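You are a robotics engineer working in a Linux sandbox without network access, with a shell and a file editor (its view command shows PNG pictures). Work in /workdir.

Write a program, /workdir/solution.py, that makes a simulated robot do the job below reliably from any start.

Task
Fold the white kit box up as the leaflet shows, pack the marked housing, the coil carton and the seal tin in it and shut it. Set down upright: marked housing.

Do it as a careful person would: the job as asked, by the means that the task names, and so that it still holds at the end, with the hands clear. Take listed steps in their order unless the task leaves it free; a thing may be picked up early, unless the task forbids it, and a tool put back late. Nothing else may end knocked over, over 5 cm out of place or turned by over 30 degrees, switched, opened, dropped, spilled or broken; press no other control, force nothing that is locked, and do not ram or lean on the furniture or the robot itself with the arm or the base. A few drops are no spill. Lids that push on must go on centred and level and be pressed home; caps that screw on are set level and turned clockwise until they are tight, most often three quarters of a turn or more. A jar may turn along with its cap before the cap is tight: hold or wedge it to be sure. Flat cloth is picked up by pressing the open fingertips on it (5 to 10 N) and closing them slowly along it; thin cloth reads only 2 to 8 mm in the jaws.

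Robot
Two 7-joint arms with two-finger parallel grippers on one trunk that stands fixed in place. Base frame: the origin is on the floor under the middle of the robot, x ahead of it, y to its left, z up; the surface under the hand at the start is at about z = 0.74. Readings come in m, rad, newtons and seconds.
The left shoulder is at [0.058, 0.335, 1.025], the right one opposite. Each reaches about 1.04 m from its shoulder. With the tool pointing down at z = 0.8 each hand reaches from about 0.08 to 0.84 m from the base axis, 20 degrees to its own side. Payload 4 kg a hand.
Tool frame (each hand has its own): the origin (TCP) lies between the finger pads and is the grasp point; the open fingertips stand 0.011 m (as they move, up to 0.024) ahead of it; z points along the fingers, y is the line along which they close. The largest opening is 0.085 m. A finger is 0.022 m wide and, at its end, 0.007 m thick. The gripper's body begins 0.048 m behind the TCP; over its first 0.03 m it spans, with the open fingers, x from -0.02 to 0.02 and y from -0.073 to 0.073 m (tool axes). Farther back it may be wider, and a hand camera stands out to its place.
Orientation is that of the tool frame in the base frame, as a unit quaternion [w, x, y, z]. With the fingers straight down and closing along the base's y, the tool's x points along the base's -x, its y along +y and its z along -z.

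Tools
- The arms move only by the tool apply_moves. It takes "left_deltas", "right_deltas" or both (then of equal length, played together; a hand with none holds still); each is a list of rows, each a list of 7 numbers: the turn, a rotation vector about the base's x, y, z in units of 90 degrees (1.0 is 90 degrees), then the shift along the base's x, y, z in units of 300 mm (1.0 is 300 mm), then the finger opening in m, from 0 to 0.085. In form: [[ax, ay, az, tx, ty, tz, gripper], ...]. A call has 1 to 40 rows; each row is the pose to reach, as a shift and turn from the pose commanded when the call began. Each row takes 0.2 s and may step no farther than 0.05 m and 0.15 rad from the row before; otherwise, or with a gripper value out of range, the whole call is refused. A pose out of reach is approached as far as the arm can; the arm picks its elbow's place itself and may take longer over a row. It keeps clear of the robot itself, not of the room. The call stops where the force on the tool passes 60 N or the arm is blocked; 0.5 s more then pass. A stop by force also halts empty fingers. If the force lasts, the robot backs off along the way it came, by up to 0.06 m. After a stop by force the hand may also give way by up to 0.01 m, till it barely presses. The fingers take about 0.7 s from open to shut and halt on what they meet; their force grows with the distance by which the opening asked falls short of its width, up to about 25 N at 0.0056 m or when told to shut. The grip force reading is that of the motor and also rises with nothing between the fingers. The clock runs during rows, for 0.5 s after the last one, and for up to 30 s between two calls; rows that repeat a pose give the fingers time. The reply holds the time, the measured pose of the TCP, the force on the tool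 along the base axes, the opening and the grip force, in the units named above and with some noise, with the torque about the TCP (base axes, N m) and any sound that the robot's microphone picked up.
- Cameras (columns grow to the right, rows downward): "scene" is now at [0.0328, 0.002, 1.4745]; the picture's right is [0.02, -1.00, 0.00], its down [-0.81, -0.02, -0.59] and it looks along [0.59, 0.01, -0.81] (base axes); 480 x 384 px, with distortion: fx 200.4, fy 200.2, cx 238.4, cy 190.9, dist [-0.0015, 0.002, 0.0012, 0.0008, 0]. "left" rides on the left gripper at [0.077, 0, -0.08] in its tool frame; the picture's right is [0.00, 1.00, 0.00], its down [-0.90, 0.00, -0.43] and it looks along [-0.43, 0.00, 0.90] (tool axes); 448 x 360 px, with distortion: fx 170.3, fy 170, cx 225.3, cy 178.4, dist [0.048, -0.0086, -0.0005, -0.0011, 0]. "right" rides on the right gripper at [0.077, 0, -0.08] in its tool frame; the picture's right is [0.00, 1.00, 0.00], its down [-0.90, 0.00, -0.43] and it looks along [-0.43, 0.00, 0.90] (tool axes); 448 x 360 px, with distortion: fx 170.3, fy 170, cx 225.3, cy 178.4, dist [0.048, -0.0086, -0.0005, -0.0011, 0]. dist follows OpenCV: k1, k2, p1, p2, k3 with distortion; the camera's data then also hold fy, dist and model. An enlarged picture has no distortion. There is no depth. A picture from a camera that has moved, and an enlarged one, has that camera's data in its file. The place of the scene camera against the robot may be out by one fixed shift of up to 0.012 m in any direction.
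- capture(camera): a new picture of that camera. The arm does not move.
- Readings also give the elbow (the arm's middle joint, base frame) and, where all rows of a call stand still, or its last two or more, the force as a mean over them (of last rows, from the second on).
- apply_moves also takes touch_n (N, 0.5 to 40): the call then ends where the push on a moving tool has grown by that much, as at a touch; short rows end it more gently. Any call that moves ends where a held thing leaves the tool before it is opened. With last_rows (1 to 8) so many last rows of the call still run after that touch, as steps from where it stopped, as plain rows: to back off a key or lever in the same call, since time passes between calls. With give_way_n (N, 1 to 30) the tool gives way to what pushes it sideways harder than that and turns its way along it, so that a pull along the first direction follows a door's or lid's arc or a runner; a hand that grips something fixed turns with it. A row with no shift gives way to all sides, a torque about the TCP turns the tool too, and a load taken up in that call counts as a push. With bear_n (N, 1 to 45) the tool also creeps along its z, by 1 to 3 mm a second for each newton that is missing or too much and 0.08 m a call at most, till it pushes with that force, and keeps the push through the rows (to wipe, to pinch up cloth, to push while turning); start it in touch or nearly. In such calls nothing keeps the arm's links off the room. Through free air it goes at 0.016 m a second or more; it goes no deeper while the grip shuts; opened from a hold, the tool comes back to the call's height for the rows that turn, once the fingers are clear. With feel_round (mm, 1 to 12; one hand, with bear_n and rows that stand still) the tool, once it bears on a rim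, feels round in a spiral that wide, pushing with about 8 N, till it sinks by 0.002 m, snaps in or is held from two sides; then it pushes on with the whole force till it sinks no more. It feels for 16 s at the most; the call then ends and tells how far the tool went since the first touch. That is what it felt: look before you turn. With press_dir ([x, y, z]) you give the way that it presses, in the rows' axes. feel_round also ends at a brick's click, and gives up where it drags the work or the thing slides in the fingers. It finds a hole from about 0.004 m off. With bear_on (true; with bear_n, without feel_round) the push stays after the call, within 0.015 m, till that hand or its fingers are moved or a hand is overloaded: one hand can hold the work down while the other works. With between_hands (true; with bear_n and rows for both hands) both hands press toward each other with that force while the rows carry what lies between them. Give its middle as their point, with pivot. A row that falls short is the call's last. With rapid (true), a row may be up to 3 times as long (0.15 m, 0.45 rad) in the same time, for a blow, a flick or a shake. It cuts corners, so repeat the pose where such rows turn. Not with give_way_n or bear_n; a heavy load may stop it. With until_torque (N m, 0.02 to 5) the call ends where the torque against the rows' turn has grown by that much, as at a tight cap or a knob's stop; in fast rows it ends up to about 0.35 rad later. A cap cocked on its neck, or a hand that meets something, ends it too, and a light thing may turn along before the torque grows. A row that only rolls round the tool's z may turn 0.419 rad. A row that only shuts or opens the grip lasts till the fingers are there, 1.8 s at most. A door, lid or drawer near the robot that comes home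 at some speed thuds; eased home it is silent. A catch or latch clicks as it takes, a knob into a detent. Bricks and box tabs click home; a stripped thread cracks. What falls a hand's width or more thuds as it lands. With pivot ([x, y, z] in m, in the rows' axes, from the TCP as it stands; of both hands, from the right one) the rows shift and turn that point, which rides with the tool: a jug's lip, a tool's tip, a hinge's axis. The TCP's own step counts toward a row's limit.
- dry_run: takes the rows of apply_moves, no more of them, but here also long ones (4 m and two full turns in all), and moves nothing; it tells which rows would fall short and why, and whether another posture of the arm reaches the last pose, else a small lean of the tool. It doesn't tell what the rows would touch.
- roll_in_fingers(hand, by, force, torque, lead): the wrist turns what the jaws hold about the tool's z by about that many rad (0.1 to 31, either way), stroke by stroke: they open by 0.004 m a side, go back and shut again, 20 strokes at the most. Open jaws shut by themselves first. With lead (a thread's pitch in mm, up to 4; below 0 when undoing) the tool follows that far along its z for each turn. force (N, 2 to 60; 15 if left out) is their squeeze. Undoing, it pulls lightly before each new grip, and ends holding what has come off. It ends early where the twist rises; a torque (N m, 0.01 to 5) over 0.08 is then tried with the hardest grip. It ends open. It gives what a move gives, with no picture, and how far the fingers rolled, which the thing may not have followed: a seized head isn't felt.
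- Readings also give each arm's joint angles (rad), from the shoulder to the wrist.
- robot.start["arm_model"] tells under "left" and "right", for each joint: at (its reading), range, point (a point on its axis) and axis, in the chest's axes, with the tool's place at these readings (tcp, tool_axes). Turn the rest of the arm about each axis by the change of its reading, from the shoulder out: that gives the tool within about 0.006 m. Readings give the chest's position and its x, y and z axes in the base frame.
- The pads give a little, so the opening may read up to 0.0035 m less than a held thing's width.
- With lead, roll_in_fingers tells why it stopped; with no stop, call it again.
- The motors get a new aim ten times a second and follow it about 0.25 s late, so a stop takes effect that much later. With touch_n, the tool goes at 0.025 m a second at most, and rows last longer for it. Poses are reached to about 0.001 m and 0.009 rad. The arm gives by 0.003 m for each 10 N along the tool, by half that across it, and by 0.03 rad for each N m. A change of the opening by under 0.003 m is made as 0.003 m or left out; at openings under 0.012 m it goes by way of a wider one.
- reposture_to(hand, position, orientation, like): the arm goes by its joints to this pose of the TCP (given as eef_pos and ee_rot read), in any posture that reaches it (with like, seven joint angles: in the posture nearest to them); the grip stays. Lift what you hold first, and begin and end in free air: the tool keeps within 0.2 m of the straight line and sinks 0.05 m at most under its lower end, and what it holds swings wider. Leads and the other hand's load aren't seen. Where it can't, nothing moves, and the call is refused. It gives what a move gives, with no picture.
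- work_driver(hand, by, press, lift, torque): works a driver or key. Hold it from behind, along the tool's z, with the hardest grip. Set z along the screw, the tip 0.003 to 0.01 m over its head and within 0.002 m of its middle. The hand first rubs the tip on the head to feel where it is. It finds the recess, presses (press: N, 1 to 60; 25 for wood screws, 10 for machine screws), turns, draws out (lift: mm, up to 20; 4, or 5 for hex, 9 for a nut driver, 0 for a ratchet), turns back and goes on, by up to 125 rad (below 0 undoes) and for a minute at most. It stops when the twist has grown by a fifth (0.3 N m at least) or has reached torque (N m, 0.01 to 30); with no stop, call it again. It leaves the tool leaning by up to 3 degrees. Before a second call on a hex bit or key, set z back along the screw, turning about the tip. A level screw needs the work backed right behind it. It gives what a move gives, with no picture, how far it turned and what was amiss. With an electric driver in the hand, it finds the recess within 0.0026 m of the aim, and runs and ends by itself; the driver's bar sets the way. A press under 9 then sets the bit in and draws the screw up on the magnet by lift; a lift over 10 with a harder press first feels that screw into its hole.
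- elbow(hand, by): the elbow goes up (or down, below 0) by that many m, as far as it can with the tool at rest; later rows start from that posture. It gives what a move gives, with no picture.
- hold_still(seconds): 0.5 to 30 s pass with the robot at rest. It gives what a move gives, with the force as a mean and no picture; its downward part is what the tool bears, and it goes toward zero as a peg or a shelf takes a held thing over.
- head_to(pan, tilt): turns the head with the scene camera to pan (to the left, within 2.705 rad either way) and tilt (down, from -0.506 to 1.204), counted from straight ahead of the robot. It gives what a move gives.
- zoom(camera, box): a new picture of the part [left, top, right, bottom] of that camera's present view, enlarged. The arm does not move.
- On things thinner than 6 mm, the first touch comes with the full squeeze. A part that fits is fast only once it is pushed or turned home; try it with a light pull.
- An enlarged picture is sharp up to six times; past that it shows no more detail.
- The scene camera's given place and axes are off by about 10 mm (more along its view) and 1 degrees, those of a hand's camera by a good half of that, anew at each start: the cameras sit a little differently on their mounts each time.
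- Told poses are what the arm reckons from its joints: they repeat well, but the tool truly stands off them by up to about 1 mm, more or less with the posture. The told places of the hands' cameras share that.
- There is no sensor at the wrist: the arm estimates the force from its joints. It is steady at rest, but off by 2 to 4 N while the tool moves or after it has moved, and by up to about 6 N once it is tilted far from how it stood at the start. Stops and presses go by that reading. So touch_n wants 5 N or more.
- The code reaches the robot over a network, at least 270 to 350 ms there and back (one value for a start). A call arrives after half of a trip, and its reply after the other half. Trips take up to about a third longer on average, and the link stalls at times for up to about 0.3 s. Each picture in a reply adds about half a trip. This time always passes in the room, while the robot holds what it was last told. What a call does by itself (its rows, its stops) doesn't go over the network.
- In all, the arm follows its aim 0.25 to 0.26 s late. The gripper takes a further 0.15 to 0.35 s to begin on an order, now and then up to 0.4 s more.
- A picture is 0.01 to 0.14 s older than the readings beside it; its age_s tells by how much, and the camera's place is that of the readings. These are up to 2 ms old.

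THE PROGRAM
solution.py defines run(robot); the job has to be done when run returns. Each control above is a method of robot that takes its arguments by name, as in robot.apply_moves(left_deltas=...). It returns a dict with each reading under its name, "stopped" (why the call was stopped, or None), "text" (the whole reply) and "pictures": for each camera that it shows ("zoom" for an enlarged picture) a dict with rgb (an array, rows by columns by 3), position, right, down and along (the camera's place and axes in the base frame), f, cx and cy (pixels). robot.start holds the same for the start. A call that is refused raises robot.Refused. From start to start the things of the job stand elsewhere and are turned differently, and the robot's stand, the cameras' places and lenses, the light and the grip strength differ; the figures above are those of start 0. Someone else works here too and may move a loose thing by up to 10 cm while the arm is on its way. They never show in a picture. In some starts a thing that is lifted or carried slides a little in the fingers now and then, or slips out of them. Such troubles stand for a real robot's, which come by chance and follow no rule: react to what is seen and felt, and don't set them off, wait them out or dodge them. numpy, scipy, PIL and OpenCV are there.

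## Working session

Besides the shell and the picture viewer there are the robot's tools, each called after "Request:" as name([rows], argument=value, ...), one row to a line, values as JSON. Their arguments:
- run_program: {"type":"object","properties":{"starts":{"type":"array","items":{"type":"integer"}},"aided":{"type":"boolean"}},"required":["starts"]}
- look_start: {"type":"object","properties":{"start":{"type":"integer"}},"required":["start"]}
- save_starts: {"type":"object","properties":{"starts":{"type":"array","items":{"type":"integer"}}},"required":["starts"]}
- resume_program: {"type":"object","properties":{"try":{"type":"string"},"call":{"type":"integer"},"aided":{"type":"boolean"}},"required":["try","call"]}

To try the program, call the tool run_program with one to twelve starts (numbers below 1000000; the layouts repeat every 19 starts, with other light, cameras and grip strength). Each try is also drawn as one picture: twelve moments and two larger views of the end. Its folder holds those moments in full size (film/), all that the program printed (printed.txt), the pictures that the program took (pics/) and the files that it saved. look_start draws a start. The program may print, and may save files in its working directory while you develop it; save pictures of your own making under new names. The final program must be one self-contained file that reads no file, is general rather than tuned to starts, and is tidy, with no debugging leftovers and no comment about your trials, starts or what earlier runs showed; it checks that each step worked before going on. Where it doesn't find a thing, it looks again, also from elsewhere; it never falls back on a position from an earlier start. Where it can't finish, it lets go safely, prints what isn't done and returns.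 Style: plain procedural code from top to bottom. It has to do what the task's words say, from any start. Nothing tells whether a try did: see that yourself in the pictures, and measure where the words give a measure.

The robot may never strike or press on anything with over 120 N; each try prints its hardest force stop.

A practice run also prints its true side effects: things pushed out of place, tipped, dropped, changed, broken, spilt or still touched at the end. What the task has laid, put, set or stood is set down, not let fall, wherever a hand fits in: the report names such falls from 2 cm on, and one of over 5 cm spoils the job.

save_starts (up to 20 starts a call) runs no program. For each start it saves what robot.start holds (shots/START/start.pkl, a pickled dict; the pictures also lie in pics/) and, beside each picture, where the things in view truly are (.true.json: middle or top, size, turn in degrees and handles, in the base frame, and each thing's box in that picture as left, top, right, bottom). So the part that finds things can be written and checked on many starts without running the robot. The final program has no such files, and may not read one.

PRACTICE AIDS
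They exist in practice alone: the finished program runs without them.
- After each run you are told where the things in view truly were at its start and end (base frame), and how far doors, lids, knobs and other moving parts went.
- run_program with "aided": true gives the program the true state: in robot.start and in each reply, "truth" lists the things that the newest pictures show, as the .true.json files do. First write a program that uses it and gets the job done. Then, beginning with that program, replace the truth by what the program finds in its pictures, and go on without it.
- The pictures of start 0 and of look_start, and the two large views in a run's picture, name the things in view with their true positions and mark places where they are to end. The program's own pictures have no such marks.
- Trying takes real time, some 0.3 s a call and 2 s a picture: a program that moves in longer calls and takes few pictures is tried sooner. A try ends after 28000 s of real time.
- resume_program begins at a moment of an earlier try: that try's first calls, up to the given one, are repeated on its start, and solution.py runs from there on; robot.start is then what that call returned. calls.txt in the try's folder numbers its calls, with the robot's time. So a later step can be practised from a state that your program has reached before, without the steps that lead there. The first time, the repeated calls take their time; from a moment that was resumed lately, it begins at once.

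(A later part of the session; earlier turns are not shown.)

Request:
run_program(starts=[38,39,40,41,43,45,46,47,52,53,54,55], aided=true)

```text
start 38: the program ran to its end; ended at 379 s after 152 calls; force stops 0; side effects: none; picture: runs/045_start38/film.png
truly, at the start (base frame, m): white kit box middle [0.553, 0.071, 0.741], turned -147.0 degrees; marked housing middle [0.404, 0.014, 0.756], turned -137.0 degrees; white kit box inside top [0.553, 0.069, 0.743], turned -147.0 degrees; coil carton middle [0.516, -0.14, 0.755], turned 95.0 degrees; seal tin middle [0.767, -0.172, 0.75], turned -65.0 degrees; white kit box inner wall middle [0.481, 0.182, 0.741], turned to 0.0 degrees (shut 90.0, open 0.0); white kit box wall top middle [0.494, 0.161, 0.741], turned to -0.0 degrees (shut 90.0, open 0.0); white kit box front wall middle [0.507, 0.141, 0.741], turned to -0.0 degrees (shut 90.0, open 0.0); white kit box right lid wing middle [0.563, -0.117, 0.741], turned to 0.0 degrees (shut 90.0, open 0.0); white kit box left front ear middle [0.593, 0.198, 0.741], turned to -0.0 degrees (shut 90.0, open 0.0); white kit box right back ear middle [0.511, -0.055, 0.741], turned to 0.0 degrees (shut 90.0, open 0.0); white kit box right front ear middle [0.42, 0.086, 0.741], turned to -0.0 degrees (shut 90.0, open 0.0); white kit box left side middle [0.639, 0.127, 0.741], turned to 0.0 degrees (shut 90.0, open 0.0); red plug middle [0.441, -0.355, 0.747], turned -90.0 degrees; white kit box lid middle [0.64, -0.065, 0.741], turned to -0.0 degrees (shut 90.0, open 0.0); white kit box lid flap middle [0.68, -0.127, 0.741], turned to 0.0 degrees (shut 90.0, open 0.0)
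truly, at the end (base frame, m): white kit box middle [0.533, 0.207, 0.741], turned -2.0 degrees; marked housing middle [0.404, 0.014, 0.756], turned -137.0 degrees; white kit box inside top [0.534, 0.209, 0.743], turned -2.0 degrees; coil carton middle [0.516, -0.14, 0.755], turned 95.0 degrees; seal tin middle [0.767, -0.172, 0.75], turned -65.0 degrees; red plug middle [0.441, -0.355, 0.747], turned -90.0 degrees; red plug middle [0.441, -0.415, 0.747], turned -90.0 degrees; yellow plug middle [0.441, -0.475, 0.747], turned -90.0 degrees; white kit box left lid wing middle [0.446, 0.374, 0.742], turned to 0.1 degrees (shut 90.0, open 0.0); white kit box lid flap middle [0.541, 0.442, 0.741], turned to 0.0 degrees (shut 90.0, open 0.0); red air hose middle [0.56, -0.385, 0.743]; white kit box lid middle [0.539, 0.368, 0.742], turned to -0.0 degrees (shut 90.0, open 0.0); white kit box left back ear middle [0.475, 0.269, 0.766], turned to 86.9 degrees (shut 90.0, open 0.0); white kit box back wall middle [0.536, 0.29, 0.742], turned to 0.0 degrees (shut 90.0, open 0.0); white kit box left side middle [0.449, 0.21, 0.763], turned to 82.9 degrees (shut 90.0, open 0.0); white kit box right lid wing middle [0.631, 0.368, 0.742], turned to 0.1 degrees (shut 90.0, open 0.0)
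truly, parts that move: white kit box inner wall turns from 90 (shut) to 0 (open) degrees: 0 at the start, 0 to 78.2 on the way, 38 at the end; white kit box wall top turns from 90 (shut) to 0 (open) degrees: -0 at the start, -0 to 20 on the way, 8.6 at the end; white kit box front wall turns from 90 (shut) to 0 (open) degrees: -0 at the start, -0 to 89.9 on the way, 48.8 at the end; white kit box right lid wing turns from 90 (shut) to 0 (open) degrees: 0 at the start, 0 to 0.1 on the way, 0.1 at the end; white kit box left front ear turns from 90 (shut) to 0 (open) degrees: -0 at the start, -29.7 to 153.3 on the way, 87.7 at the end; white kit box right back ear turns from 90 (shut) to 0 (open) degrees: 0 at the start, -20.4 to 153.9 on the way, 87.7 at the end; white kit box right front ear turns from 90 (shut) to 0 (open) degrees: -0 at the start, -20.4 to 157.4 on the way, 91 at the end; white kit box left side turns from 90 (shut) to 0 (open) degrees: 0 at the start, 0 to 147 on the way, 82.9 at the end
Could not roll the front wall over: the box does not look as it should.
Could not roll the front wall over: the box does not look as it should.
Could not roll the front wall over: the box does not look as it should.
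Could not roll the front wall over: the box does not look as it should.
Could not roll the front wall over: the box does not look as it should.
Not done: roll the front wall over, raise the wings, raise the flap, pack the marked housing, pack the coil carton, pack the seal tin, shut the lid.

start 39: the program ran to its end; ended at 329 s after 142 calls; force stops 0; side effects: none; picture: runs/045_start39/film.png
truly, at the start (base frame, m): white kit box middle [0.336, 0.071, 0.741], turned -6.0 degrees; marked housing middle [0.577, -0.008, 0.756], turned -132.0 degrees; white kit box inside top [0.336, 0.073, 0.743], turned -6.0 degrees; coil carton middle [0.602, -0.106, 0.755], turned 51.0 degrees; seal tin middle [0.266, -0.133, 0.75], turned 29.0 degrees; white kit box right back ear middle [0.447, 0.142, 0.741], turned to 0.0 degrees (shut 90.0, open 0.0); white kit box right lid wing middle [0.445, 0.224, 0.741], turned to 0.0 degrees (shut 90.0, open 0.0); white kit box back wall middle [0.344, 0.154, 0.741], turned to -0.0 degrees (shut 90.0, open 0.0); white kit box lid middle [0.352, 0.231, 0.741], turned to -0.0 degrees (shut 90.0, open 0.0); white kit box right side middle [0.438, 0.06, 0.741], turned to 0.0 degrees (shut 90.0, open 0.0); red air hose middle [0.41, -0.335, 0.743]; white kit box lid flap middle [0.36, 0.304, 0.741], turned to 0.0 degrees (shut 90.0, open 0.0); white kit box left lid wing middle [0.26, 0.244, 0.741], turned to 0.0 degrees (shut 90.0, open 0.0); white kit box left back ear middle [0.242, 0.164, 0.741], turned to 0.0 degrees (shut 90.0, open 0.0); white kit box right front ear middle [0.429, -0.025, 0.741], turned to -0.0 degrees (shut 90.0, open 0.0); white kit box front wall middle [0.327, -0.012, 0.741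], turned to -0.0 degrees (shut 90.0, open 0.0)
truly, at the end (base frame, m): white kit box middle [0.435, 0.171, 0.741], turned -3.0 degrees; marked housing middle [0.577, -0.008, 0.756], turned -132.0 degrees; white kit box inside top [0.435, 0.172, 0.743], turned -3.0 degrees; coil carton middle [0.602, -0.106, 0.755], turned 51.0 degrees; seal tin middle [0.266, -0.133, 0.75], turned 29.0 degrees; red air hose middle [0.41, -0.335, 0.743]; white kit box lid flap middle [0.445, 0.405, 0.742], turned to 0.0 degrees (shut 90.0, open 0.0); red plug middle [0.291, -0.365, 0.747], turned -90.0 degrees; yellow plug middle [0.291, -0.425, 0.747], turned -90.0 degrees; white kit box left lid wing middle [0.35, 0.339, 0.742], turned to 0.1 degrees (shut 90.0, open 0.0); red plug middle [0.291, -0.305, 0.747], turned -90.0 degrees; white kit box lid middle [0.442, 0.332, 0.742], turned to -0.0 degrees (shut 90.0, open 0.0); white kit box right lid wing middle [0.535, 0.33, 0.742], turned to 0.1 degrees (shut 90.0, open 0.0); white kit box left back ear middle [0.378, 0.232, 0.766], turned to 89.4 degrees (shut 90.0, open 0.0); white kit box back wall middle [0.439, 0.254, 0.742], turned to 0.0 degrees (shut 90.0, open 0.0); white kit box right back ear middle [0.498, 0.226, 0.767], turned to 89.2 degrees (shut 90.0, open 0.0)
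truly, parts that move: white kit box right back ear turns from 90 (shut) to 0 (open) degrees: 0 at the start, -25.3 to 155.6 on the way, 89.2 at the end; white kit box right lid wing turns from 90 (shut) to 0 (open) degrees: 0 at the start, 0 to 0.1 on the way, 0.1 at the end; white kit box back wall turns from 90 (shut) to 0 (open) degrees: -0 at the start, -0 to 0.3 on the way, 0 at the end; white kit box lid turns from 90 (shut) to 0 (open) degrees: -0 at the start, -0.1 to -0 on the way, -0 at the end; white kit box right side turns from 90 (shut) to 0 (open) degrees: 0 at the start, 0 to 145.1 on the way, 80.8 at the end; white kit box lid flap turns from 90 (shut) to 0 (open) degrees: 0 at the start, 0 to 0 on the way, 0 at the end; white kit box left lid wing turns from 90 (shut) to 0 (open) degrees: 0 at the start, 0 to 0.1 on the way, 0.1 at the end; white kit box left back ear turns from 90 (shut) to 0 (open) degrees: 0 at the start, -39 to 155.9 on the way, 89.4 at the end
Could not turn the front ears in: the box does not look as it should.
Could not turn the front ears in: the box does not look as it should.
Could not turn the front ears in: the box does not look as it should.
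Could not turn the front ears in: the box does not look as it should.
Could not turn the front ears in: the box does not look as it should.
Not done: turn the front ears in, raise the front wall, roll the front wall over, raise the wings, raise the flap, pack the marked housing, pack the coil carton, pack the seal tin, shut the lid.

start 40: the program ran to its end; ended at 266 s after 127 calls; force stops 0; side effects: none; picture: runs/045_start40/film.png
truly, at the start (base frame, m): white kit box middle [0.402, 0.226, 0.741], turned -9.0 degrees; marked housing middle [0.545, -0.005, 0.756], turned -150.0 degrees; white kit box inside top [0.403, 0.227, 0.743], turned -9.0 degrees; coil carton middle [0.263, 0.018, 0.755], turned 80.0 degrees; seal tin middle [0.271, -0.143, 0.75], turned 60.0 degrees; white kit box back wall middle [0.415, 0.308, 0.741], turned to -0.0 degrees (shut 90.0, open 0.0); white kit box right back ear middle [0.517, 0.292, 0.741], turned to 0.0 degrees (shut 90.0, open 0.0); white kit box lid middle [0.427, 0.385, 0.741], turned to -0.0 degrees (shut 90.0, open 0.0); leaflet middle [0.695, 0.298, 0.873], turned -85.0 degrees; white kit box right lid wing middle [0.519, 0.374, 0.741], turned to 0.0 degrees (shut 90.0, open 0.0); white kit box right side middle [0.504, 0.21, 0.741], turned to 0.0 degrees (shut 90.0, open 0.0); white kit box left back ear middle [0.313, 0.323, 0.741], turned to 0.0 degrees (shut 90.0, open 0.0); white kit box left lid wing middle [0.336, 0.402, 0.741], turned to 0.0 degrees (shut 90.0, open 0.0); white kit box lid flap middle [0.438, 0.458, 0.741], turned to 0.0 degrees (shut 90.0, open 0.0); white kit box left side middle [0.301, 0.241, 0.741], turned to 0.0 degrees (shut 90.0, open 0.0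); white kit box front wall middle [0.39, 0.143, 0.741], turned to -0.0 degrees (shut 90.0, open 0.0)
truly, at the end (base frame, m): white kit box middle [0.407, 0.208, 0.741], turned -4.0 degrees; marked housing middle [0.545, -0.005, 0.756], turned -150.0 degrees; white kit box inside top [0.407, 0.209, 0.743], turned -4.0 degrees; coil carton middle [0.263, 0.018, 0.755], turned 80.0 degrees; seal tin middle [0.271, -0.143, 0.75], turned 60.0 degrees; white kit box lid flap middle [0.422, 0.442, 0.742], turned to 0.0 degrees (shut 90.0, open 0.0); red air hose middle [0.41, -0.335, 0.743]; white kit box lid middle [0.417, 0.369, 0.742], turned to -0.0 degrees (shut 90.0, open 0.0); red plug middle [0.291, -0.365, 0.747], turned -90.0 degrees; yellow plug middle [0.291, -0.425, 0.747], turned -90.0 degrees; white kit box left lid wing middle [0.325, 0.377, 0.742], turned to 0.0 degrees (shut 90.0, open 0.0); red plug middle [0.291, -0.305, 0.747], turned -90.0 degrees; white kit box right lid wing middle [0.51, 0.365, 0.742], turned to 0.0 degrees (shut 90.0, open 0.0); white kit box left back ear middle [0.351, 0.27, 0.766], turned to 88.7 degrees (shut 90.0, open 0.0); white kit box back wall middle [0.412, 0.291, 0.742], turned to 0.0 degrees (shut 90.0, open 0.0); white kit box right back ear middle [0.471, 0.262, 0.766], turned to 89.0 degrees (shut 90.0, open 0.0)
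truly, parts that move: white kit box back wall turns from 90 (shut) to 0 (open) degrees: -0 at the start, -0 to 0.3 on the way, 0 at the end; white kit box right back ear turns from 90 (shut) to 0 (open) degrees: 0 at the start, -27.5 to 155.2 on the way, 89 at the end; white kit box lid turns from 90 (shut) to 0 (open) degrees: -0 at the start, -0.1 to -0 on the way, -0 at the end; white kit box right lid wing turns from 90 (shut) to 0 (open) degrees: 0 at the start, 0 to 0 on the way, 0 at the end; white kit box right side turns from 90 (shut) to 0 (open) degrees: 0 at the start, 0 to 145.9 on the way, 82.6 at the end; white kit box left back ear turns from 90 (shut) to 0 (open) degrees: 0 at the start, -28 to 154.9 on the way, 88.7 at the end; white kit box left lid wing turns from 90 (shut) to 0 (open) degrees: 0 at the start, 0 to 0 on the way, 0 at the end; white kit box lid flap turns from 90 (shut) to 0 (open) degrees: 0 at the start, 0 to 0 on the way, 0 at the end
Could not turn the front ears in: the box does not look as it should.
Could not turn the front ears in: the box does not look as it should.
Could not turn the front ears in: the box does not look as it should.
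Could not turn the front ears in: the box does not look as it should.
Could not turn the front ears in: the box does not look as it should.
Not done: turn the front ears in, raise the front wall, roll the front wall over, raise the wings, raise the flap, pack the marked housing, pack the coil carton, pack the seal tin, shut the lid.

start 41: the program ran to its end; ended at 332 s after 137 calls; force stops 0; side effects: none; picture: runs/045_start41/film.png
truly, at the start (base frame, m): white kit box middle [0.5, 0.157, 0.741], turned 58.0 degrees; marked housing middle [0.45, -0.111, 0.756], turned -99.0 degrees; white kit box inside top [0.498, 0.158, 0.743], turned 58.0 degrees; coil carton middle [0.543, -0.172, 0.755], turned -146.0 degrees; seal tin middle [0.335, -0.075, 0.75], turned -152.0 degrees; white kit box right side middle [0.555, 0.244, 0.741], turned to 0.0 degrees (shut 90.0, open 0.0); white kit box back wall middle [0.429, 0.201, 0.741], turned to -0.0 degrees (shut 90.0, open 0.0); white kit box right back ear middle [0.485, 0.288, 0.741], turned to 0.0 degrees (shut 90.0, open 0.0); white kit box front wall middle [0.57, 0.112, 0.741], turned to -0.0 degrees (shut 90.0, open 0.0); white kit box right front ear middle [0.627, 0.198, 0.741], turned to -0.0 degrees (shut 90.0, open 0.0); white kit box left front ear middle [0.516, 0.024, 0.741], turned to -0.0 degrees (shut 90.0, open 0.0); white kit box wall top middle [0.591, 0.099, 0.741], turned to -0.0 degrees (shut 90.0, open 0.0); white kit box left side middle [0.444, 0.07, 0.741], turned to 0.0 degrees (shut 90.0, open 0.0); white kit box lid middle [0.364, 0.243, 0.741], turned to -0.0 degrees (shut 90.0, open 0.0); white kit box inner wall middle [0.612, 0.085, 0.741],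 turned to 0.0 degrees (shut 90.0, open 0.0); white kit box left back ear middle [0.375, 0.114, 0.741], turned to 0.0 degrees (shut 90.0, open 0.0)
truly, at the end (base frame, m): white kit box middle [0.469, 0.143, 0.742], turned -3.0 degrees; marked housing middle [0.45, -0.111, 0.756], turned -99.0 degrees; white kit box inside top [0.469, 0.144, 0.743], turned -3.0 degrees; coil carton middle [0.543, -0.172, 0.755], turned -146.0 degrees; seal tin middle [0.335, -0.075, 0.75], turned -152.0 degrees; red plug middle [0.341, -0.355, 0.747], turned -90.0 degrees; red plug middle [0.341, -0.415, 0.747], turned -90.0 degrees; red air hose middle [0.46, -0.385, 0.743]; yellow plug middle [0.341, -0.475, 0.747], turned -90.0 degrees; white kit box lid flap middle [0.481, 0.377, 0.741], turned to 0.0 degrees (shut 90.0, open 0.0); white kit box left lid wing middle [0.384, 0.311, 0.742], turned to 0.1 degrees (shut 90.0, open 0.0); white kit box lid middle [0.477, 0.304, 0.742], turned to -0.0 degrees (shut 90.0, open 0.0); white kit box left back ear middle [0.38, 0.227, 0.763], turned to -29.1 degrees (shut 90.0, open 0.0); white kit box right lid wing middle [0.57, 0.301, 0.742], turned to 0.0 degrees (shut 90.0, open 0.0); white kit box back wall middle [0.473, 0.226, 0.742], turned to 0.0 degrees (shut 90.0, open 0.0); white kit box left side middle [0.388, 0.147, 0.763], turned to 91.3 degrees (shut 90.0, open 0.0)
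truly, parts that move: white kit box right side turns from 90 (shut) to 0 (open) degrees: 0 at the start, 0 to 0.3 on the way, 0.3 at the end; white kit box back wall turns from 90 (shut) to 0 (open) degrees: -0 at the start, -0 to 0.1 on the way, 0 at the end; white kit box right back ear turns from 90 (shut) to 0 (open) degrees: 0 at the start, 0 to 0.2 on the way, 0.2 at the end; white kit box front wall turns from 90 (shut) to 0 (open) degrees: -0 at the start, -0 to 0.2 on the way, 0.2 at the end; white kit box right front ear turns from 90 (shut) to 0 (open) degrees: -0 at the start, -0 to 0.2 on the way, 0.2 at the end; white kit box left front ear turns from 90 (shut) to 0 (open) degrees: -0 at the start, -53.9 to 0.3 on the way, -29.1 at the end; white kit box wall top turns from 90 (shut) to 0 (open) degrees: -0 at the start, -0 to -0 on the way, -0 at the end; white kit box left side turns from 90 (shut) to 0 (open) degrees: 0 at the start, 0 to 153 on the way, 91.3 at the end
Could not raise the sides: a panel of the box does not stay up.
Could not raise the sides: a panel of the box does not stay up.
Could not raise the sides: a panel of the box does not stay up.
Could not raise the sides: a panel of the box does not stay up.
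Could not raise the sides: a panel of the box does not stay up.
Not done: raise the sides, turn the back ears in, turn the front ears in, raise the front wall, roll the front wall over, raise the wings, raise the flap, pack the marked housing, pack the coil carton, pack the seal tin, shut the lid.

start 43: the program ran to its end; ended at 462 s after 192 calls; force stops 0; side effects: none; picture: runs/045_start43/film.png
truly, at the start (base frame, m): white kit box middle [0.502, 0.043, 0.741], turned -126.0 degrees; marked housing middle [0.545, -0.213, 0.756], turned -54.0 degrees; white kit box inside top [0.504, 0.042, 0.743], turned -126.0 degrees; coil carton middle [0.663, -0.235, 0.755], turned -30.0 degrees; seal tin middle [0.441, -0.263, 0.75], turned 55.0 degrees; white kit box left side middle [0.563, 0.127, 0.741], turned to 0.0 degrees (shut 90.0, open 0.0); red plug middle [0.441, -0.455, 0.747], turned -90.0 degrees; white kit box back wall middle [0.57, -0.005, 0.741], turned to -0.0 degrees (shut 90.0, open 0.0); white kit box left back ear middle [0.63, 0.078, 0.741], turned to 0.0 degrees (shut 90.0, open 0.0); white kit box front wall middle [0.435, 0.092, 0.741], turned to -0.0 degrees (shut 90.0, open 0.0); white kit box left front ear middle [0.494, 0.177, 0.741], turned to -0.0 degrees (shut 90.0, open 0.0); red air hose middle [0.56, -0.485, 0.743]; white kit box wall top middle [0.415, 0.107, 0.741], turned to -0.0 degrees (shut 90.0, open 0.0); red plug middle [0.441, -0.515, 0.747], turned -90.0 degrees; white kit box inner wall middle [0.395, 0.121, 0.741], turned to 0.0 degrees (shut 90.0, open 0.0); white kit box right side middle [0.442, -0.04, 0.741], turned to 0.0 degrees (shut 90.0, open 0.0)
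truly, at the end (base frame, m): white kit box middle [0.501, 0.183, 0.741], turned -3.0 degrees; marked housing middle [0.545, -0.213, 0.756], turned -54.0 degrees; white kit box inside top [0.502, 0.184, 0.743], turned -3.0 degrees; coil carton middle [0.663, -0.235, 0.755], turned -30.0 degrees; seal tin middle [0.441, -0.263, 0.75], turned 55.0 degrees; red plug middle [0.441, -0.455, 0.747], turned -90.0 degrees; white kit box left lid wing middle [0.417, 0.351, 0.742], turned to 0.2 degrees (shut 90.0, open 0.0); white kit box lid flap middle [0.513, 0.417, 0.741], turned to 0.0 degrees (shut 90.0, open 0.0); red plug middle [0.441, -0.515, 0.747], turned -90.0 degrees; white kit box lid middle [0.509, 0.344, 0.742], turned to -0.0 degrees (shut 90.0, open 0.0); white kit box left back ear middle [0.444, 0.244, 0.766], turned to 88.9 degrees (shut 90.0, open 0.0); red air hose middle [0.56, -0.485, 0.743]; yellow plug middle [0.441, -0.575, 0.747], turned -90.0 degrees; white kit box back wall middle [0.505, 0.266, 0.742], turned to 0.0 degrees (shut 90.0, open 0.0); white kit box right lid wing middle [0.602, 0.342, 0.742], turned to 0.1 degrees (shut 90.0, open 0.0); white kit box left side middle [0.417, 0.187, 0.763], turned to 82.8 degrees (shut 90.0, open 0.0)
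truly, parts that move: white kit box left side turns from 90 (shut) to 0 (open) degrees: 0 at the start, 0 to 147.2 on the way, 82.8 at the end; white kit box back wall turns from 90 (shut) to 0 (open) degrees: -0 at the start, -0 to 0.5 on the way, 0 at the end; white kit box left back ear turns from 90 (shut) to 0 (open) degrees: 0 at the start, -30.4 to 156.4 on the way, 88.9 at the end; white kit box front wall turns from 90 (shut) to 0 (open) degrees: -0 at the start, -0 to 88.1 on the way, 45.6 at the end; white kit box left front ear turns from 90 (shut) to 0 (open) degrees: -0 at the start, -30.5 to 155.6 on the way, 88.9 at the end; white kit box wall top turns from 90 (shut) to 0 (open) degrees: -0 at the start, -0 to 26.3 on the way, 11.4 at the end; white kit box inner wall turns from 90 (shut) to 0 (open) degrees: 0 at the start, 0 to 69.1 on the way, 33.1 at the end; white kit box right side turns from 90 (shut) to 0 (open) degrees: 0 at the start, 0 to 144.9 on the way, 80 at the end
Could not turn the front ears in: the box does not look as it should.
Could not roll the front wall over: the box does not look as it should.
Could not roll the front wall over: the box does not look as it should.
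Could not roll the front wall over: the box does not look as it should.
Could not roll the front wall over: the box does not look as it should.
Could not roll the front wall over: the box does not look as it should.
Not done: roll the front wall over, raise the wings, raise the flap, pack the marked housing, pack the coil carton, pack the seal tin, shut the lid.

start 45: the program ran to its end; ended at 293 s after 129 calls; force stops 0; side effects: none; picture: runs/045_start45/film.png
truly, at the start (base frame, m): white kit box middle [0.388, 0.206, 0.741], turned 20.0 degrees; marked housing middle [0.345, -0.037, 0.756], turned 142.0 degrees; white kit box inside top [0.388, 0.208, 0.743], turned 20.0 degrees; coil carton middle [0.253, 0.061, 0.755], turned -116.0 degrees; seal tin middle [0.575, -0.082, 0.75], turned -62.0 degrees; white kit box right lid wing middle [0.42, 0.392, 0.741], turned to 0.0 degrees (shut 90.0, open 0.0); white kit box right back ear middle [0.457, 0.319, 0.741], turned to 0.0 degrees (shut 90.0, open 0.0); white kit box lid middle [0.333, 0.358, 0.741], turned to -0.0 degrees (shut 90.0, open 0.0); white kit box right side middle [0.485, 0.241, 0.741], turned to 0.0 degrees (shut 90.0, open 0.0); white kit box lid flap middle [0.308, 0.427, 0.741], turned to 0.0 degrees (shut 90.0, open 0.0); white kit box back wall middle [0.36, 0.284, 0.741], turned to -0.0 degrees (shut 90.0, open 0.0); white kit box inner wall middle [0.433, 0.081, 0.741], turned to 0.0 degrees (shut 90.0, open 0.0); white kit box left front ear middle [0.32, 0.091, 0.741], turned to -0.0 degrees (shut 90.0, open 0.0); white kit box wall top middle [0.425, 0.104, 0.741], turned to -0.0 degrees (shut 90.0, open 0.0); leaflet middle [0.725, 0.228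, 0.873], turned -101.0 degrees; white kit box front wall middle [0.417, 0.128, 0.741], turned to -0.0 degrees (shut 90.0, open 0.0)
truly, at the end (base frame, m): white kit box middle [0.42, 0.239, 0.741], turned -1.0 degrees; marked housing middle [0.345, -0.037, 0.756], turned 142.0 degrees; white kit box inside top [0.42, 0.241, 0.743], turned -1.0 degrees; coil carton middle [0.253, 0.061, 0.755], turned -116.0 degrees; seal tin middle [0.575, -0.082, 0.75], turned -62.0 degrees; red air hose middle [0.41, -0.335, 0.743]; white kit box lid flap middle [0.424, 0.474, 0.742], turned to 0.0 degrees (shut 90.0, open 0.0); white kit box lid middle [0.422, 0.4, 0.742], turned to -0.1 degrees (shut 90.0, open 0.0); white kit box left lid wing middle [0.33, 0.405, 0.742], turned to 0.0 degrees (shut 90.0, open 0.0); red plug middle [0.291, -0.365, 0.747], turned -90.0 degrees; yellow plug middle [0.291, -0.425, 0.747], turned -90.0 degrees; white kit box left back ear middle [0.361, 0.299, 0.766], turned to 89.0 degrees (shut 90.0, open 0.0); red plug middle [0.291, -0.305, 0.747], turned -90.0 degrees; white kit box right lid wing middle [0.515, 0.402, 0.742], turned to 0.0 degrees (shut 90.0, open 0.0); white kit box back wall middle [0.421, 0.322, 0.742], turned to 0.1 degrees (shut 90.0, open 0.0); white kit box right back ear middle [0.481, 0.297, 0.766], turned to 89.4 degrees (shut 90.0, open 0.0)
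truly, parts that move: white kit box right lid wing turns from 90 (shut) to 0 (open) degrees: 0 at the start, 0 to 0 on the way, 0 at the end; white kit box right back ear turns from 90 (shut) to 0 (open) degrees: 0 at the start, -26 to 156.2 on the way, 89.4 at the end; white kit box lid turns from 90 (shut) to 0 (open) degrees: -0 at the start, -0.1 to -0 on the way, -0.1 at the end; white kit box right side turns from 90 (shut) to 0 (open) degrees: 0 at the start, 0 to 145.4 on the way, 82.1 at the end; white kit box lid flap turns from 90 (shut) to 0 (open) degrees: 0 at the start, 0 to 0 on the way, 0 at the end; white kit box back wall turns from 90 (shut) to 0 (open) degrees: -0 at the start, -0 to 0.3 on the way, 0.1 at the end; white kit box inner wall turns from 90 (shut) to 0 (open) degrees: 0 at the start, 0 to 0 on the way, -0 at the end; white kit box left front ear turns from 90 (shut) to 0 (open) degrees: -0 at the start, -33.5 to 1.4 on the way, -15.1 at the end
Could not turn the front ears in: the box does not look as it should.
Could not turn the front ears in: the box does not look as it should.
Could not turn the front ears in: the box does not look as it should.
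Could not turn the front ears in: the box does not look as it should.
Could not turn the front ears in: the box does not look as it should.
Not done: turn the front ears in, raise the front wall, roll the front wall over, raise the wings, raise the flap, pack the marked housing, pack the coil carton, pack the seal tin, shut the lid.

start 46: the program ran to its end; ended at 381 s after 162 calls; force stops 0; side effects: none; picture: runs/045_start46/film.png
truly, at the start (base frame, m): white kit box middle [0.376, 0.166, 0.741], turned 175.0 degrees; marked housing middle [0.296, -0.182, 0.756], turned -79.0 degrees; white kit box inside top [0.376, 0.164, 0.743], turned 175.0 degrees; coil carton middle [0.518, -0.124, 0.755], turned -56.0 degrees; seal tin middle [0.439, -0.143, 0.75], turned -28.0 degrees; leaflet middle [0.696, 0.18, 0.873], turned -103.0 degrees; white kit box left front ear middle [0.486, 0.243, 0.741], turned to -0.0 degrees (shut 90.0, open 0.0); white kit box left side middle [0.479, 0.158, 0.741], turned to 0.0 degrees (shut 90.0, open 0.0); white kit box front wall middle [0.383, 0.249, 0.741], turned to -0.0 degrees (shut 90.0, open 0.0); white kit box wall top middle [0.385, 0.274, 0.741], turned to -0.0 degrees (shut 90.0, open 0.0); white kit box inner wall middle [0.387, 0.298, 0.741], turned to 0.0 degrees (shut 90.0, open 0.0); white kit box left back ear middle [0.472, 0.075, 0.741], turned to 0.0 degrees (shut 90.0, open 0.0); red air hose middle [0.41, -0.385, 0.743]; white kit box lid flap middle [0.357, -0.068, 0.741], turned to 0.0 degrees (shut 90.0, open 0.0); white kit box left lid wing middle [0.455, -0.005, 0.741], turned to 0.0 degrees (shut 90.0, open 0.0); white kit box back wall middle [0.369, 0.083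, 0.741], turned to -0.0 degrees (shut 90.0, open 0.0)
truly, at the end (base frame, m): white kit box middle [0.387, 0.157, 0.741], turned -1.0 degrees; marked housing middle [0.296, -0.182, 0.756], turned -79.0 degrees; white kit box inside top [0.387, 0.158, 0.743], turned -1.0 degrees; coil carton middle [0.518, -0.124, 0.755], turned -56.0 degrees; seal tin middle [0.439, -0.143, 0.75], turned -28.0 degrees; red air hose middle [0.41, -0.385, 0.743]; white kit box lid flap middle [0.389, 0.392, 0.742], turned to -0.0 degrees (shut 90.0, open 0.0); red plug middle [0.291, -0.355, 0.747], turned -90.0 degrees; red plug middle [0.291, -0.415, 0.747], turned -90.0 degrees; yellow plug middle [0.291, -0.475, 0.747], turned -90.0 degrees; white kit box lid middle [0.388, 0.318, 0.742], turned to -0.0 degrees (shut 90.0, open 0.0); white kit box right lid wing middle [0.481, 0.32, 0.742], turned to 0.1 degrees (shut 90.0, open 0.0); white kit box left lid wing middle [0.296, 0.322, 0.742], turned to 0.1 degrees (shut 90.0, open 0.0); white kit box back wall middle [0.388, 0.24, 0.742], turned to 0.0 degrees (shut 90.0, open 0.0); white kit box right back ear middle [0.448, 0.215, 0.766], turned to 88.9 degrees (shut 90.0, open 0.0); white kit box left back ear middle [0.327, 0.216, 0.766], turned to 89.2 degrees (shut 90.0, open 0.0)
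truly, parts that move: white kit box left front ear turns from 90 (shut) to 0 (open) degrees: -0 at the start, -30 to 1 on the way, -13.3 at the end; white kit box left side turns from 90 (shut) to 0 (open) degrees: 0 at the start, 0 to 147.1 on the way, 82.1 at the end; white kit box front wall turns from 90 (shut) to 0 (open) degrees: -0 at the start, -0 to 0.2 on the way, 0.2 at the end; white kit box wall top turns from 90 (shut) to 0 (open) degrees: -0 at the start, -0 to 0.1 on the way, 0.1 at the end; white kit box inner wall turns from 90 (shut) to 0 (open) degrees: 0 at the start, 0 to 0.1 on the way, 0 at the end; white kit box left back ear turns from 90 (shut) to 0 (open) degrees: 0 at the start, -30 to 154.7 on the way, 89.2 at the end; white kit box lid flap turns from 90 (shut) to 0 (open) degrees: 0 at the start, 0 to 0 on the way, -0 at the end; white kit box left lid wing turns from 90 (shut) to 0 (open) degrees: 0 at the start, 0 to 0.1 on the way, 0.1 at the end
Could not turn the front ears in: the box does not look as it should.
Could not turn the front ears in: the box does not look as it should.
Could not turn the front ears in: the box does not look as it should.
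Could not turn the front ears in: the box does not look as it should.
Could not turn the front ears in: the box does not look as it should.
Not done: turn the front ears in, raise the front wall, roll the front wall over, raise the wings, raise the flap, pack the marked housing, pack the coil carton, pack the seal tin, shut the lid.

start 47: the program ran to its end; ended at 309 s after 122 calls; force stops 0; side effects: kit box is still touched; picture: runs/045_start47/film.png
truly, at the start (base frame, m): white kit box middle [0.458, 0.259, 0.741], turned -13.0 degrees; marked housing middle [0.495, -0.148, 0.756], turned -162.0 degrees; white kit box inside top [0.458, 0.261, 0.743], turned -13.0 degrees; coil carton middle [0.524, -0.039, 0.755], turned 77.0 degrees; seal tin middle [0.377, 0.044, 0.75], turned -128.0 degrees; white kit box lid middle [0.494, 0.416, 0.741], turned to -0.0 degrees (shut 90.0, open 0.0); white kit box back wall middle [0.476, 0.34, 0.741], turned to -0.0 degrees (shut 90.0, open 0.0); white kit box right lid wing middle [0.585, 0.398, 0.741], turned to 0.0 degrees (shut 90.0, open 0.0); white kit box right back ear middle [0.576, 0.317, 0.741], turned to 0.0 degrees (shut 90.0, open 0.0); white kit box lid flap middle [0.51, 0.488, 0.741], turned to 0.0 degrees (shut 90.0, open 0.0); white kit box left lid wing middle [0.404, 0.44, 0.741], turned to 0.0 degrees (shut 90.0, open 0.0); white kit box left back ear middle [0.376, 0.363, 0.741], turned to 0.0 degrees (shut 90.0, open 0.0); red air hose middle [0.46, -0.335, 0.743]; white kit box right side middle [0.558, 0.236, 0.741], turned to 0.0 degrees (shut 90.0, open 0.0); white kit box left side middle [0.357, 0.282, 0.741], turned to 0.0 degrees (shut 90.0, open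 0.0); red plug middle [0.341, -0.305, 0.747], turned -90.0 degrees
truly, at the end (base frame, m): white kit box middle [0.462, 0.249, 0.741], turned -7.0 degrees; marked housing middle [0.495, -0.148, 0.756], turned -162.0 degrees; white kit box inside top [0.462, 0.25, 0.743], turned -7.0 degrees; coil carton middle [0.524, -0.039, 0.755], turned 77.0 degrees; seal tin middle [0.377, 0.044, 0.75], turned -128.0 degrees; white kit box back wall middle [0.472, 0.331, 0.741], turned to 0.2 degrees (shut 90.0, open 0.0); white kit box left back ear middle [0.41, 0.314, 0.765], turned to 88.4 degrees (shut 90.0, open 0.0); white kit box right back ear middle [0.53, 0.3, 0.767], turned to 89.2 degrees (shut 90.0, open 0.0); white kit box left side middle [0.379, 0.259, 0.763], turned to 84.9 degrees (shut 90.0, open 0.0); white kit box right side middle [0.547, 0.239, 0.763], turned to 78.2 degrees (shut 90.0, open 0.0); white kit box lid middle [0.481, 0.409, 0.742], turned to -0.1 degrees (shut 90.0, open 0.0); white kit box right front ear middle [0.514, 0.185, 0.768], turned to 91.6 degrees (shut 90.0, open 0.0); white kit box front wall middle [0.452, 0.166, 0.742], turned to 0.2 degrees (shut 90.0, open 0.0); white kit box right lid wing middle [0.573, 0.401, 0.742], turned to 0.0 degrees (shut 90.0, open 0.0); white kit box left lid wing middle [0.389, 0.422, 0.742], turned to 0.0 degrees (shut 90.0, open 0.0); white kit box inner wall middle [0.447, 0.117, 0.742], turned to -0.0 degrees (shut 90.0, open 0.0)
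truly, parts that move: white kit box lid turns from 90 (shut) to 0 (open) degrees: -0 at the start, -0.1 to -0 on the way, -0.1 at the end; white kit box back wall turns from 90 (shut) to 0 (open) degrees: -0 at the start, -0 to 0.3 on the way, 0.2 at the end; white kit box right lid wing turns from 90 (shut) to 0 (open) degrees: 0 at the start, 0 to 0 on the way, 0 at the end; white kit box right back ear turns from 90 (shut) to 0 (open) degrees: 0 at the start, -25.6 to 156.1 on the way, 89.2 at the end; white kit box lid flap turns from 90 (shut) to 0 (open) degrees: 0 at the start, 0 to 0 on the way, 0 at the end; white kit box left lid wing turns from 90 (shut) to 0 (open) degrees: 0 at the start, 0 to 0.1 on the way, 0 at the end; white kit box left back ear turns from 90 (shut) to 0 (open) degrees: 0 at the start, -44.8 to 154.3 on the way, 88.4 at the end; white kit box right side turns from 90 (shut) to 0 (open) degrees: 0 at the start, 0 to 145.2 on the way, 78.2 at the end
Could not raise the sides: a panel of the box does not stay up.
Could not turn the front ears in: the box does not look as it should.

start 52: the program ran to its end; ended at 263 s after 127 calls; force stops 0; side effects: none; picture: runs/045_start52/film.png
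truly, at the start (base frame, m): white kit box middle [0.363, 0.138, 0.741], turned -11.0 degrees; marked housing middle [0.266, -0.067, 0.756], turned -124.0 degrees; white kit box inside top [0.364, 0.14, 0.743], turned -11.0 degrees; coil carton middle [0.356, -0.143, 0.755], turned -89.0 degrees; seal tin middle [0.5, -0.079, 0.75], turned -103.0 degrees; white kit box right lid wing middle [0.486, 0.281, 0.741], turned to 0.0 degrees (shut 90.0, open 0.0); white kit box right back ear middle [0.48, 0.199, 0.741], turned to 0.0 degrees (shut 90.0, open 0.0); white kit box lid middle [0.394, 0.296, 0.741], turned to -0.0 degrees (shut 90.0, open 0.0); white kit box back wall middle [0.379, 0.22, 0.741], turned to -0.0 degrees (shut 90.0, open 0.0); white kit box lid flap middle [0.409, 0.369, 0.741], turned to 0.0 degrees (shut 90.0, open 0.0); white kit box right side middle [0.464, 0.118, 0.741], turned to 0.0 degrees (shut 90.0, open 0.0); white kit box left lid wing middle [0.304, 0.317, 0.741], turned to 0.0 degrees (shut 90.0, open 0.0); leaflet middle [0.711, 0.123, 0.873], turned -98.0 degrees; white kit box left back ear middle [0.278, 0.239, 0.741], turned to 0.0 degrees (shut 90.0, open 0.0); red air hose middle [0.41, -0.435, 0.743]; white kit box right front ear middle [0.448, 0.035, 0.741], turned to -0.0 degrees (shut 90.0, open 0.0)
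truly, at the end (base frame, m): white kit box middle [0.415, 0.15, 0.742], turned -3.0 degrees; marked housing middle [0.266, -0.067, 0.756], turned -124.0 degrees; white kit box inside top [0.415, 0.152, 0.743], turned -3.0 degrees; coil carton middle [0.356, -0.143, 0.755], turned -89.0 degrees; seal tin middle [0.5, -0.079, 0.75], turned -103.0 degrees; red air hose middle [0.41, -0.435, 0.743]; white kit box lid flap middle [0.426, 0.384, 0.741], turned to 0.0 degrees (shut 90.0, open 0.0); red plug middle [0.291, -0.405, 0.747], turned -90.0 degrees; red plug middle [0.291, -0.465, 0.747], turned -90.0 degrees; white kit box lid middle [0.422, 0.311, 0.742], turned to -0.0 degrees (shut 90.0, open 0.0); white kit box left lid wing middle [0.33, 0.318, 0.742], turned to 0.0 degrees (shut 90.0, open 0.0); yellow plug middle [0.291, -0.525, 0.747], turned -90.0 degrees; white kit box right lid wing middle [0.515, 0.309, 0.742], turned to 0.0 degrees (shut 90.0, open 0.0); white kit box left back ear middle [0.357, 0.211, 0.766], turned to 88.3 degrees (shut 90.0, open 0.0); white kit box back wall middle [0.419, 0.233, 0.742], turned to 0.0 degrees (shut 90.0, open 0.0); white kit box right back ear middle [0.479, 0.206, 0.767], turned to 87.7 degrees (shut 90.0, open 0.0)
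truly, parts that move: white kit box right lid wing turns from 90 (shut) to 0 (open) degrees: 0 at the start, 0 to 0 on the way, 0 at the end; white kit box right back ear turns from 90 (shut) to 0 (open) degrees: 0 at the start, -20.3 to 153.4 on the way, 87.7 at the end; white kit box lid turns from 90 (shut) to 0 (open) degrees: -0 at the start, -0.1 to -0 on the way, -0 at the end; white kit box back wall turns from 90 (shut) to 0 (open) degrees: -0 at the start, -0 to 0.3 on the way, 0 at the end; white kit box lid flap turns from 90 (shut) to 0 (open) degrees: 0 at the start, 0 to 0 on the way, 0 at the end; white kit box right side turns from 90 (shut) to 0 (open) degrees: 0 at the start, 0 to 143.3 on the way, 80.8 at the end; white kit box left lid wing turns from 90 (shut) to 0 (open) degrees: 0 at the start, 0 to 0 on the way, 0 at the end; white kit box left back ear turns from 90 (shut) to 0 (open) degrees: 0 at the start, -24.1 to 155 on the way, 88.3 at the end
Could not turn the front ears in: the box does not look as it should.
Could not turn the front ears in: the box does not look as it should.
Could not turn the front ears in: the box does not look as it should.
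Could not turn the front ears in: the box does not look as it should.
Could not turn the front ears in: the box does not look as it should.
Not done: turn the front ears in, raise the front wall, roll the front wall over, raise the wings, raise the flap, pack the marked housing, pack the coil carton, pack the seal tin, shut the lid.

start 53: the program ran to its end; ended at 320 s after 150 calls; force stops 0; side effects: none; picture: runs/045_start53/film.png
truly, at the start (base frame, m): white kit box middle [0.504, 0.144, 0.741], turned -15.0 degrees; marked housing middle [0.576, -0.134, 0.756], turned 166.0 degrees; white kit box inside top [0.504, 0.146, 0.743], turned -15.0 degrees; coil carton middle [0.414, -0.126, 0.755], turned -100.0 degrees; seal tin middle [0.707, -0.069, 0.75], turned 133.0 degrees; white kit box back wall middle [0.525, 0.224, 0.741], turned to -0.0 degrees (shut 90.0, open 0.0); white kit box left back ear middle [0.426, 0.25, 0.741], turned to 0.0 degrees (shut 90.0, open 0.0); red plug middle [0.441, -0.405, 0.747], turned -90.0 degrees; white kit box lid middle [0.545, 0.3, 0.741], turned to -0.0 degrees (shut 90.0, open 0.0); white kit box left side middle [0.404, 0.17, 0.741], turned to 0.0 degrees (shut 90.0, open 0.0); white kit box left lid wing middle [0.456, 0.326, 0.741], turned to 0.0 degrees (shut 90.0, open 0.0); white kit box right back ear middle [0.624, 0.197, 0.741], turned to 0.0 degrees (shut 90.0, open 0.0); red air hose middle [0.56, -0.435, 0.743]; white kit box right lid wing middle [0.636, 0.278, 0.741], turned to 0.0 degrees (shut 90.0, open 0.0); white kit box right side middle [0.604, 0.117, 0.741], turned to 0.0 degrees (shut 90.0, open 0.0); white kit box front wall middle [0.483, 0.063, 0.741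], turned to -0.0 degrees (shut 90.0, open 0.0)
truly, at the end (base frame, m): white kit box middle [0.507, 0.193, 0.741], turned -4.0 degrees; marked housing middle [0.576, -0.134, 0.756], turned 166.0 degrees; white kit box inside top [0.507, 0.194, 0.743], turned -4.0 degrees; coil carton middle [0.414, -0.126, 0.755], turned -100.0 degrees; seal tin middle [0.707, -0.069, 0.75], turned 133.0 degrees; red plug middle [0.441, -0.405, 0.747], turned -90.0 degrees; red plug middle [0.441, -0.465, 0.747], turned -90.0 degrees; white kit box left lid wing middle [0.425, 0.363, 0.742], turned to 0.0 degrees (shut 90.0, open 0.0); white kit box lid flap middle [0.523, 0.427, 0.741], turned to 0.0 degrees (shut 90.0, open 0.0); yellow plug middle [0.441, -0.525, 0.747], turned -90.0 degrees; white kit box lid middle [0.518, 0.353, 0.742], turned to -0.0 degrees (shut 90.0, open 0.0); red air hose middle [0.56, -0.435, 0.743]; white kit box left back ear middle [0.451, 0.255, 0.765], turned to 89.5 degrees (shut 90.0, open 0.0); white kit box back wall middle [0.512, 0.276, 0.742], turned to 0.0 degrees (shut 90.0, open 0.0); white kit box left side middle [0.423, 0.198, 0.763], turned to 83.6 degrees (shut 90.0, open 0.0); white kit box right lid wing middle [0.61, 0.35, 0.742], turned to 0.0 degrees (shut 90.0, open 0.0)
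truly, parts that move: white kit box back wall turns from 90 (shut) to 0 (open) degrees: -0 at the start, -0 to 0.6 on the way, 0 at the end; white kit box left back ear turns from 90 (shut) to 0 (open) degrees: 0 at the start, -33 to 155.8 on the way, 89.5 at the end; white kit box lid turns from 90 (shut) to 0 (open) degrees: -0 at the start, -0.2 to -0 on the way, -0 at the end; white kit box left side turns from 90 (shut) to 0 (open) degrees: 0 at the start, 0 to 147.8 on the way, 83.6 at the end; white kit box left lid wing turns from 90 (shut) to 0 (open) degrees: 0 at the start, 0 to 0 on the way, 0 at the end; white kit box right back ear turns from 90 (shut) to 0 (open) degrees: 0 at the start, -22.3 to 155.1 on the way, 88 at the end; white kit box right lid wing turns from 90 (shut) to 0 (open) degrees: 0 at the start, 0 to 0 on the way, 0 at the end; white kit box right side turns from 90 (shut) to 0 (open) degrees: 0 at the start, 0 to 144 on the way, 81 at the end
Could not roll the front wall over: the box does not look as it should.
Could not roll the front wall over: the box does not look as it should.
Could not roll the front wall over: the box does not look as it should.
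Could not roll the front wall over: the box does not look as it should.
Could not roll the front wall over: the box does not look as it should.
Not done: roll the front wall over, raise the wings, raise the flap, pack the marked housing, pack the coil carton, pack the seal tin, shut the lid.

start 54: the program ran to its end; ended at 306 s after 132 calls; force stops 0; side effects: none; picture: runs/045_start54/film.png
truly, at the start (base frame, m): white kit box middle [0.393, 0.183, 0.741], turned 24.0 degrees; marked housing middle [0.458, -0.136, 0.756], turned -149.0 degrees; white kit box inside top [0.393, 0.184, 0.743], turned 24.0 degrees; coil carton middle [0.315, -0.153, 0.755], turned -74.0 degrees; seal tin middle [0.46, -0.035, 0.75], turned -164.0 degrees; white kit box right side middle [0.488, 0.224, 0.741], turned to 0.0 degrees (shut 90.0, open 0.0); white kit box right back ear middle [0.454, 0.3, 0.741], turned to 0.0 degrees (shut 90.0, open 0.0); white kit box right front ear middle [0.522, 0.146, 0.741], turned to -0.0 degrees (shut 90.0, open 0.0); white kit box back wall middle [0.36, 0.259, 0.741], turned to -0.0 degrees (shut 90.0, open 0.0); white kit box front wall middle [0.427, 0.106, 0.741], turned to -0.0 degrees (shut 90.0, open 0.0); white kit box right lid wing middle [0.412, 0.37, 0.741], turned to 0.0 degrees (shut 90.0, open 0.0); white kit box wall top middle [0.437, 0.084, 0.741], turned to -0.0 degrees (shut 90.0, open 0.0); white kit box inner wall middle [0.447, 0.061, 0.741], turned to 0.0 degrees (shut 90.0, open 0.0); red air hose middle [0.46, -0.435, 0.743]; white kit box lid middle [0.328, 0.33, 0.741], turned to -0.0 degrees (shut 90.0, open 0.0); red plug middle [0.341, -0.405, 0.747], turned -90.0 degrees
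truly, at the end (base frame, m): white kit box middle [0.466, 0.217, 0.742], turned -3.0 degrees; marked housing middle [0.458, -0.136, 0.756], turned -149.0 degrees; white kit box inside top [0.466, 0.218, 0.743], turned -3.0 degrees; coil carton middle [0.315, -0.153, 0.755], turned -74.0 degrees; seal tin middle [0.46, -0.035, 0.75], turned -164.0 degrees; red plug middle [0.341, -0.405, 0.747], turned -90.0 degrees; white kit box left lid wing middle [0.382, 0.385, 0.742], turned to 0.0 degrees (shut 90.0, open 0.0); white kit box lid flap middle [0.478, 0.451, 0.741], turned to 0.0 degrees (shut 90.0, open 0.0); red air hose middle [0.46, -0.435, 0.743]; red plug middle [0.341, -0.465, 0.747], turned -90.0 degrees; white kit box lid middle [0.475, 0.378, 0.742], turned to -0.0 degrees (shut 90.0, open 0.0); white kit box left back ear middle [0.376, 0.3, 0.763], turned to -33.4 degrees (shut 90.0, open 0.0); yellow plug middle [0.341, -0.525, 0.747], turned -90.0 degrees; white kit box back wall middle [0.471, 0.3, 0.742], turned to 0.0 degrees (shut 90.0, open 0.0); white kit box right lid wing middle [0.567, 0.376, 0.742], turned to 0.0 degrees (shut 90.0, open 0.0); white kit box left side middle [0.386, 0.221, 0.763], turned to 92.5 degrees (shut 90.0, open 0.0)
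truly, parts that move: white kit box right side turns from 90 (shut) to 0 (open) degrees: 0 at the start, 0 to 0.3 on the way, 0.3 at the end; white kit box right back ear turns from 90 (shut) to 0 (open) degrees: 0 at the start, 0 to 0.2 on the way, 0.2 at the end; white kit box right front ear turns from 90 (shut) to 0 (open) degrees: -0 at the start, -0 to -0 on the way, 0 at the end; white kit box back wall turns from 90 (shut) to 0 (open) degrees: -0 at the start, -0 to 0.1 on the way, 0 at the end; white kit box front wall turns from 90 (shut) to 0 (open) degrees: -0 at the start, -0 to 0.3 on the way, 0.3 at the end; white kit box right lid wing turns from 90 (shut) to 0 (open) degrees: 0 at the start, 0 to 0 on the way, 0 at the end; white kit box wall top turns from 90 (shut) to 0 (open) degrees: -0 at the start, -0 to -0 on the way, -0 at the end; white kit box inner wall turns from 90 (shut) to 0 (open) degrees: 0 at the start, 0 to 0 on the way, -0 at the end
Could not raise the sides: a panel of the box does not stay up.
Could not raise the sides: a panel of the box does not stay up.
Could not raise the sides: a panel of the box does not stay up.
Could not raise the sides: a panel of the box does not stay up.
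Could not raise the sides: a panel of the box does not stay up.
Not done: raise the sides, turn the back ears in, turn the front ears in, raise the front wall, roll the front wall over, raise the wings, raise the flap, pack the marked housing, pack the coil carton, pack the seal tin, shut the lid.

start 55: the program ran to its end; ended at 315 s after 132 calls; force stops 0; side effects: none; picture: runs/045_start55/film.png
truly, at the start (base frame, m): white kit box middle [0.437, 0.082, 0.741], turned 18.0 degrees; marked housing middle [0.539, -0.159, 0.756], turned 108.0 degrees; white kit box inside top [0.436, 0.084, 0.743], turned 18.0 degrees; coil carton middle [0.449, -0.184, 0.755], turned -101.0 degrees; seal tin middle [0.314, -0.163, 0.75], turned -126.0 degrees; white kit box right back ear middle [0.509, 0.193, 0.741], turned to 0.0 degrees (shut 90.0, open 0.0); white kit box right side middle [0.535, 0.114, 0.741], turned to 0.0 degrees (shut 90.0, open 0.0); white kit box right lid wing middle [0.474, 0.267, 0.741], turned to 0.0 degrees (shut 90.0, open 0.0); white kit box back wall middle [0.411, 0.161, 0.741], turned to -0.0 degrees (shut 90.0, open 0.0); white kit box lid middle [0.387, 0.236, 0.741], turned to -0.0 degrees (shut 90.0, open 0.0); white kit box right front ear middle [0.561, 0.033, 0.741], turned to -0.0 degrees (shut 90.0, open 0.0); leaflet middle [0.759, 0.083, 0.873], turned -96.0 degrees; white kit box front wall middle [0.463, 0.003, 0.741], turned to -0.0 degrees (shut 90.0, open 0.0); white kit box lid flap middle [0.364, 0.305, 0.741], turned to 0.0 degrees (shut 90.0, open 0.0); white kit box left back ear middle [0.314, 0.129, 0.741], turned to 0.0 degrees (shut 90.0, open 0.0); white kit box wall top middle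 [0.47, -0.021, 0.741], turned to -0.0 degrees (shut 90.0, open 0.0)
truly, at the end (base frame, m): white kit box middle [0.472, 0.123, 0.742], turned -6.0 degrees; marked housing middle [0.539, -0.159, 0.756], turned 108.0 degrees; white kit box inside top [0.473, 0.124, 0.743], turned -6.0 degrees; coil carton middle [0.449, -0.184, 0.755], turned -101.0 degrees; seal tin middle [0.314, -0.163, 0.75], turned -126.0 degrees; red plug middle [0.341, -0.405, 0.747], turned -90.0 degrees; red air hose middle [0.46, -0.435, 0.743]; red plug middle [0.341, -0.465, 0.747], turned -90.0 degrees; white kit box lid flap middle [0.496, 0.356, 0.741], turned to 0.0 degrees (shut 90.0, open 0.0); yellow plug middle [0.341, -0.525, 0.747], turned -90.0 degrees; white kit box left lid wing middle [0.396, 0.295, 0.742], turned to 0.0 degrees (shut 90.0, open 0.0); white kit box lid middle [0.489, 0.283, 0.742], turned to -0.0 degrees (shut 90.0, open 0.0); white kit box left back ear middle [0.388, 0.211, 0.763], turned to -30.1 degrees (shut 90.0, open 0.0); white kit box right lid wing middle [0.581, 0.276, 0.742], turned to 0.0 degrees (shut 90.0, open 0.0); white kit box back wall middle [0.481, 0.205, 0.742], turned to 0.0 degrees (shut 90.0, open 0.0); white kit box left side middle [0.392, 0.131, 0.763], turned to 91.6 degrees (shut 90.0, open 0.0)
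truly, parts that move: white kit box right back ear turns from 90 (shut) to 0 (open) degrees: 0 at the start, 0 to 0.2 on the way, 0.2 at the end; white kit box right side turns from 90 (shut) to 0 (open) degrees: 0 at the start, 0 to 0.3 on the way, 0.3 at the end; white kit box right lid wing turns from 90 (shut) to 0 (open) degrees: 0 at the start, 0 to 0 on the way, 0 at the end; white kit box back wall turns from 90 (shut) to 0 (open) degrees: -0 at the start, -0 to 0.1 on the way, 0 at the end; white kit box lid turns from 90 (shut) to 0 (open) degrees: -0 at the start, -0 to -0 on the way, -0 at the end; white kit box right front ear turns from 90 (shut) to 0 (open) degrees: -0 at the start, -0 to 0.1 on the way, 0.1 at the end; white kit box front wall turns from 90 (shut) to 0 (open) degrees: -0 at the start, -0 to 0.2 on the way, 0.2 at the end; white kit box lid flap turns from 90 (shut) to 0 (open) degrees: 0 at the start, 0 to 0 on the way, 0 at the end
Could not raise the sides: a panel of the box does not stay up.
Could not raise the sides: a panel of the box does not stay up.
Could not raise the sides: a panel of the box does not stay up.
Could not raise the sides: a panel of the box does not stay up.
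Could not raise the sides: a panel of the box does not stay up.
Not done: raise the sides, turn the back ears in, turn the front ears in, raise the front wall, roll the front wall over, raise the wings, raise the flap, pack the marked housing, pack the coil carton, pack the seal tin, shut the lid.
```

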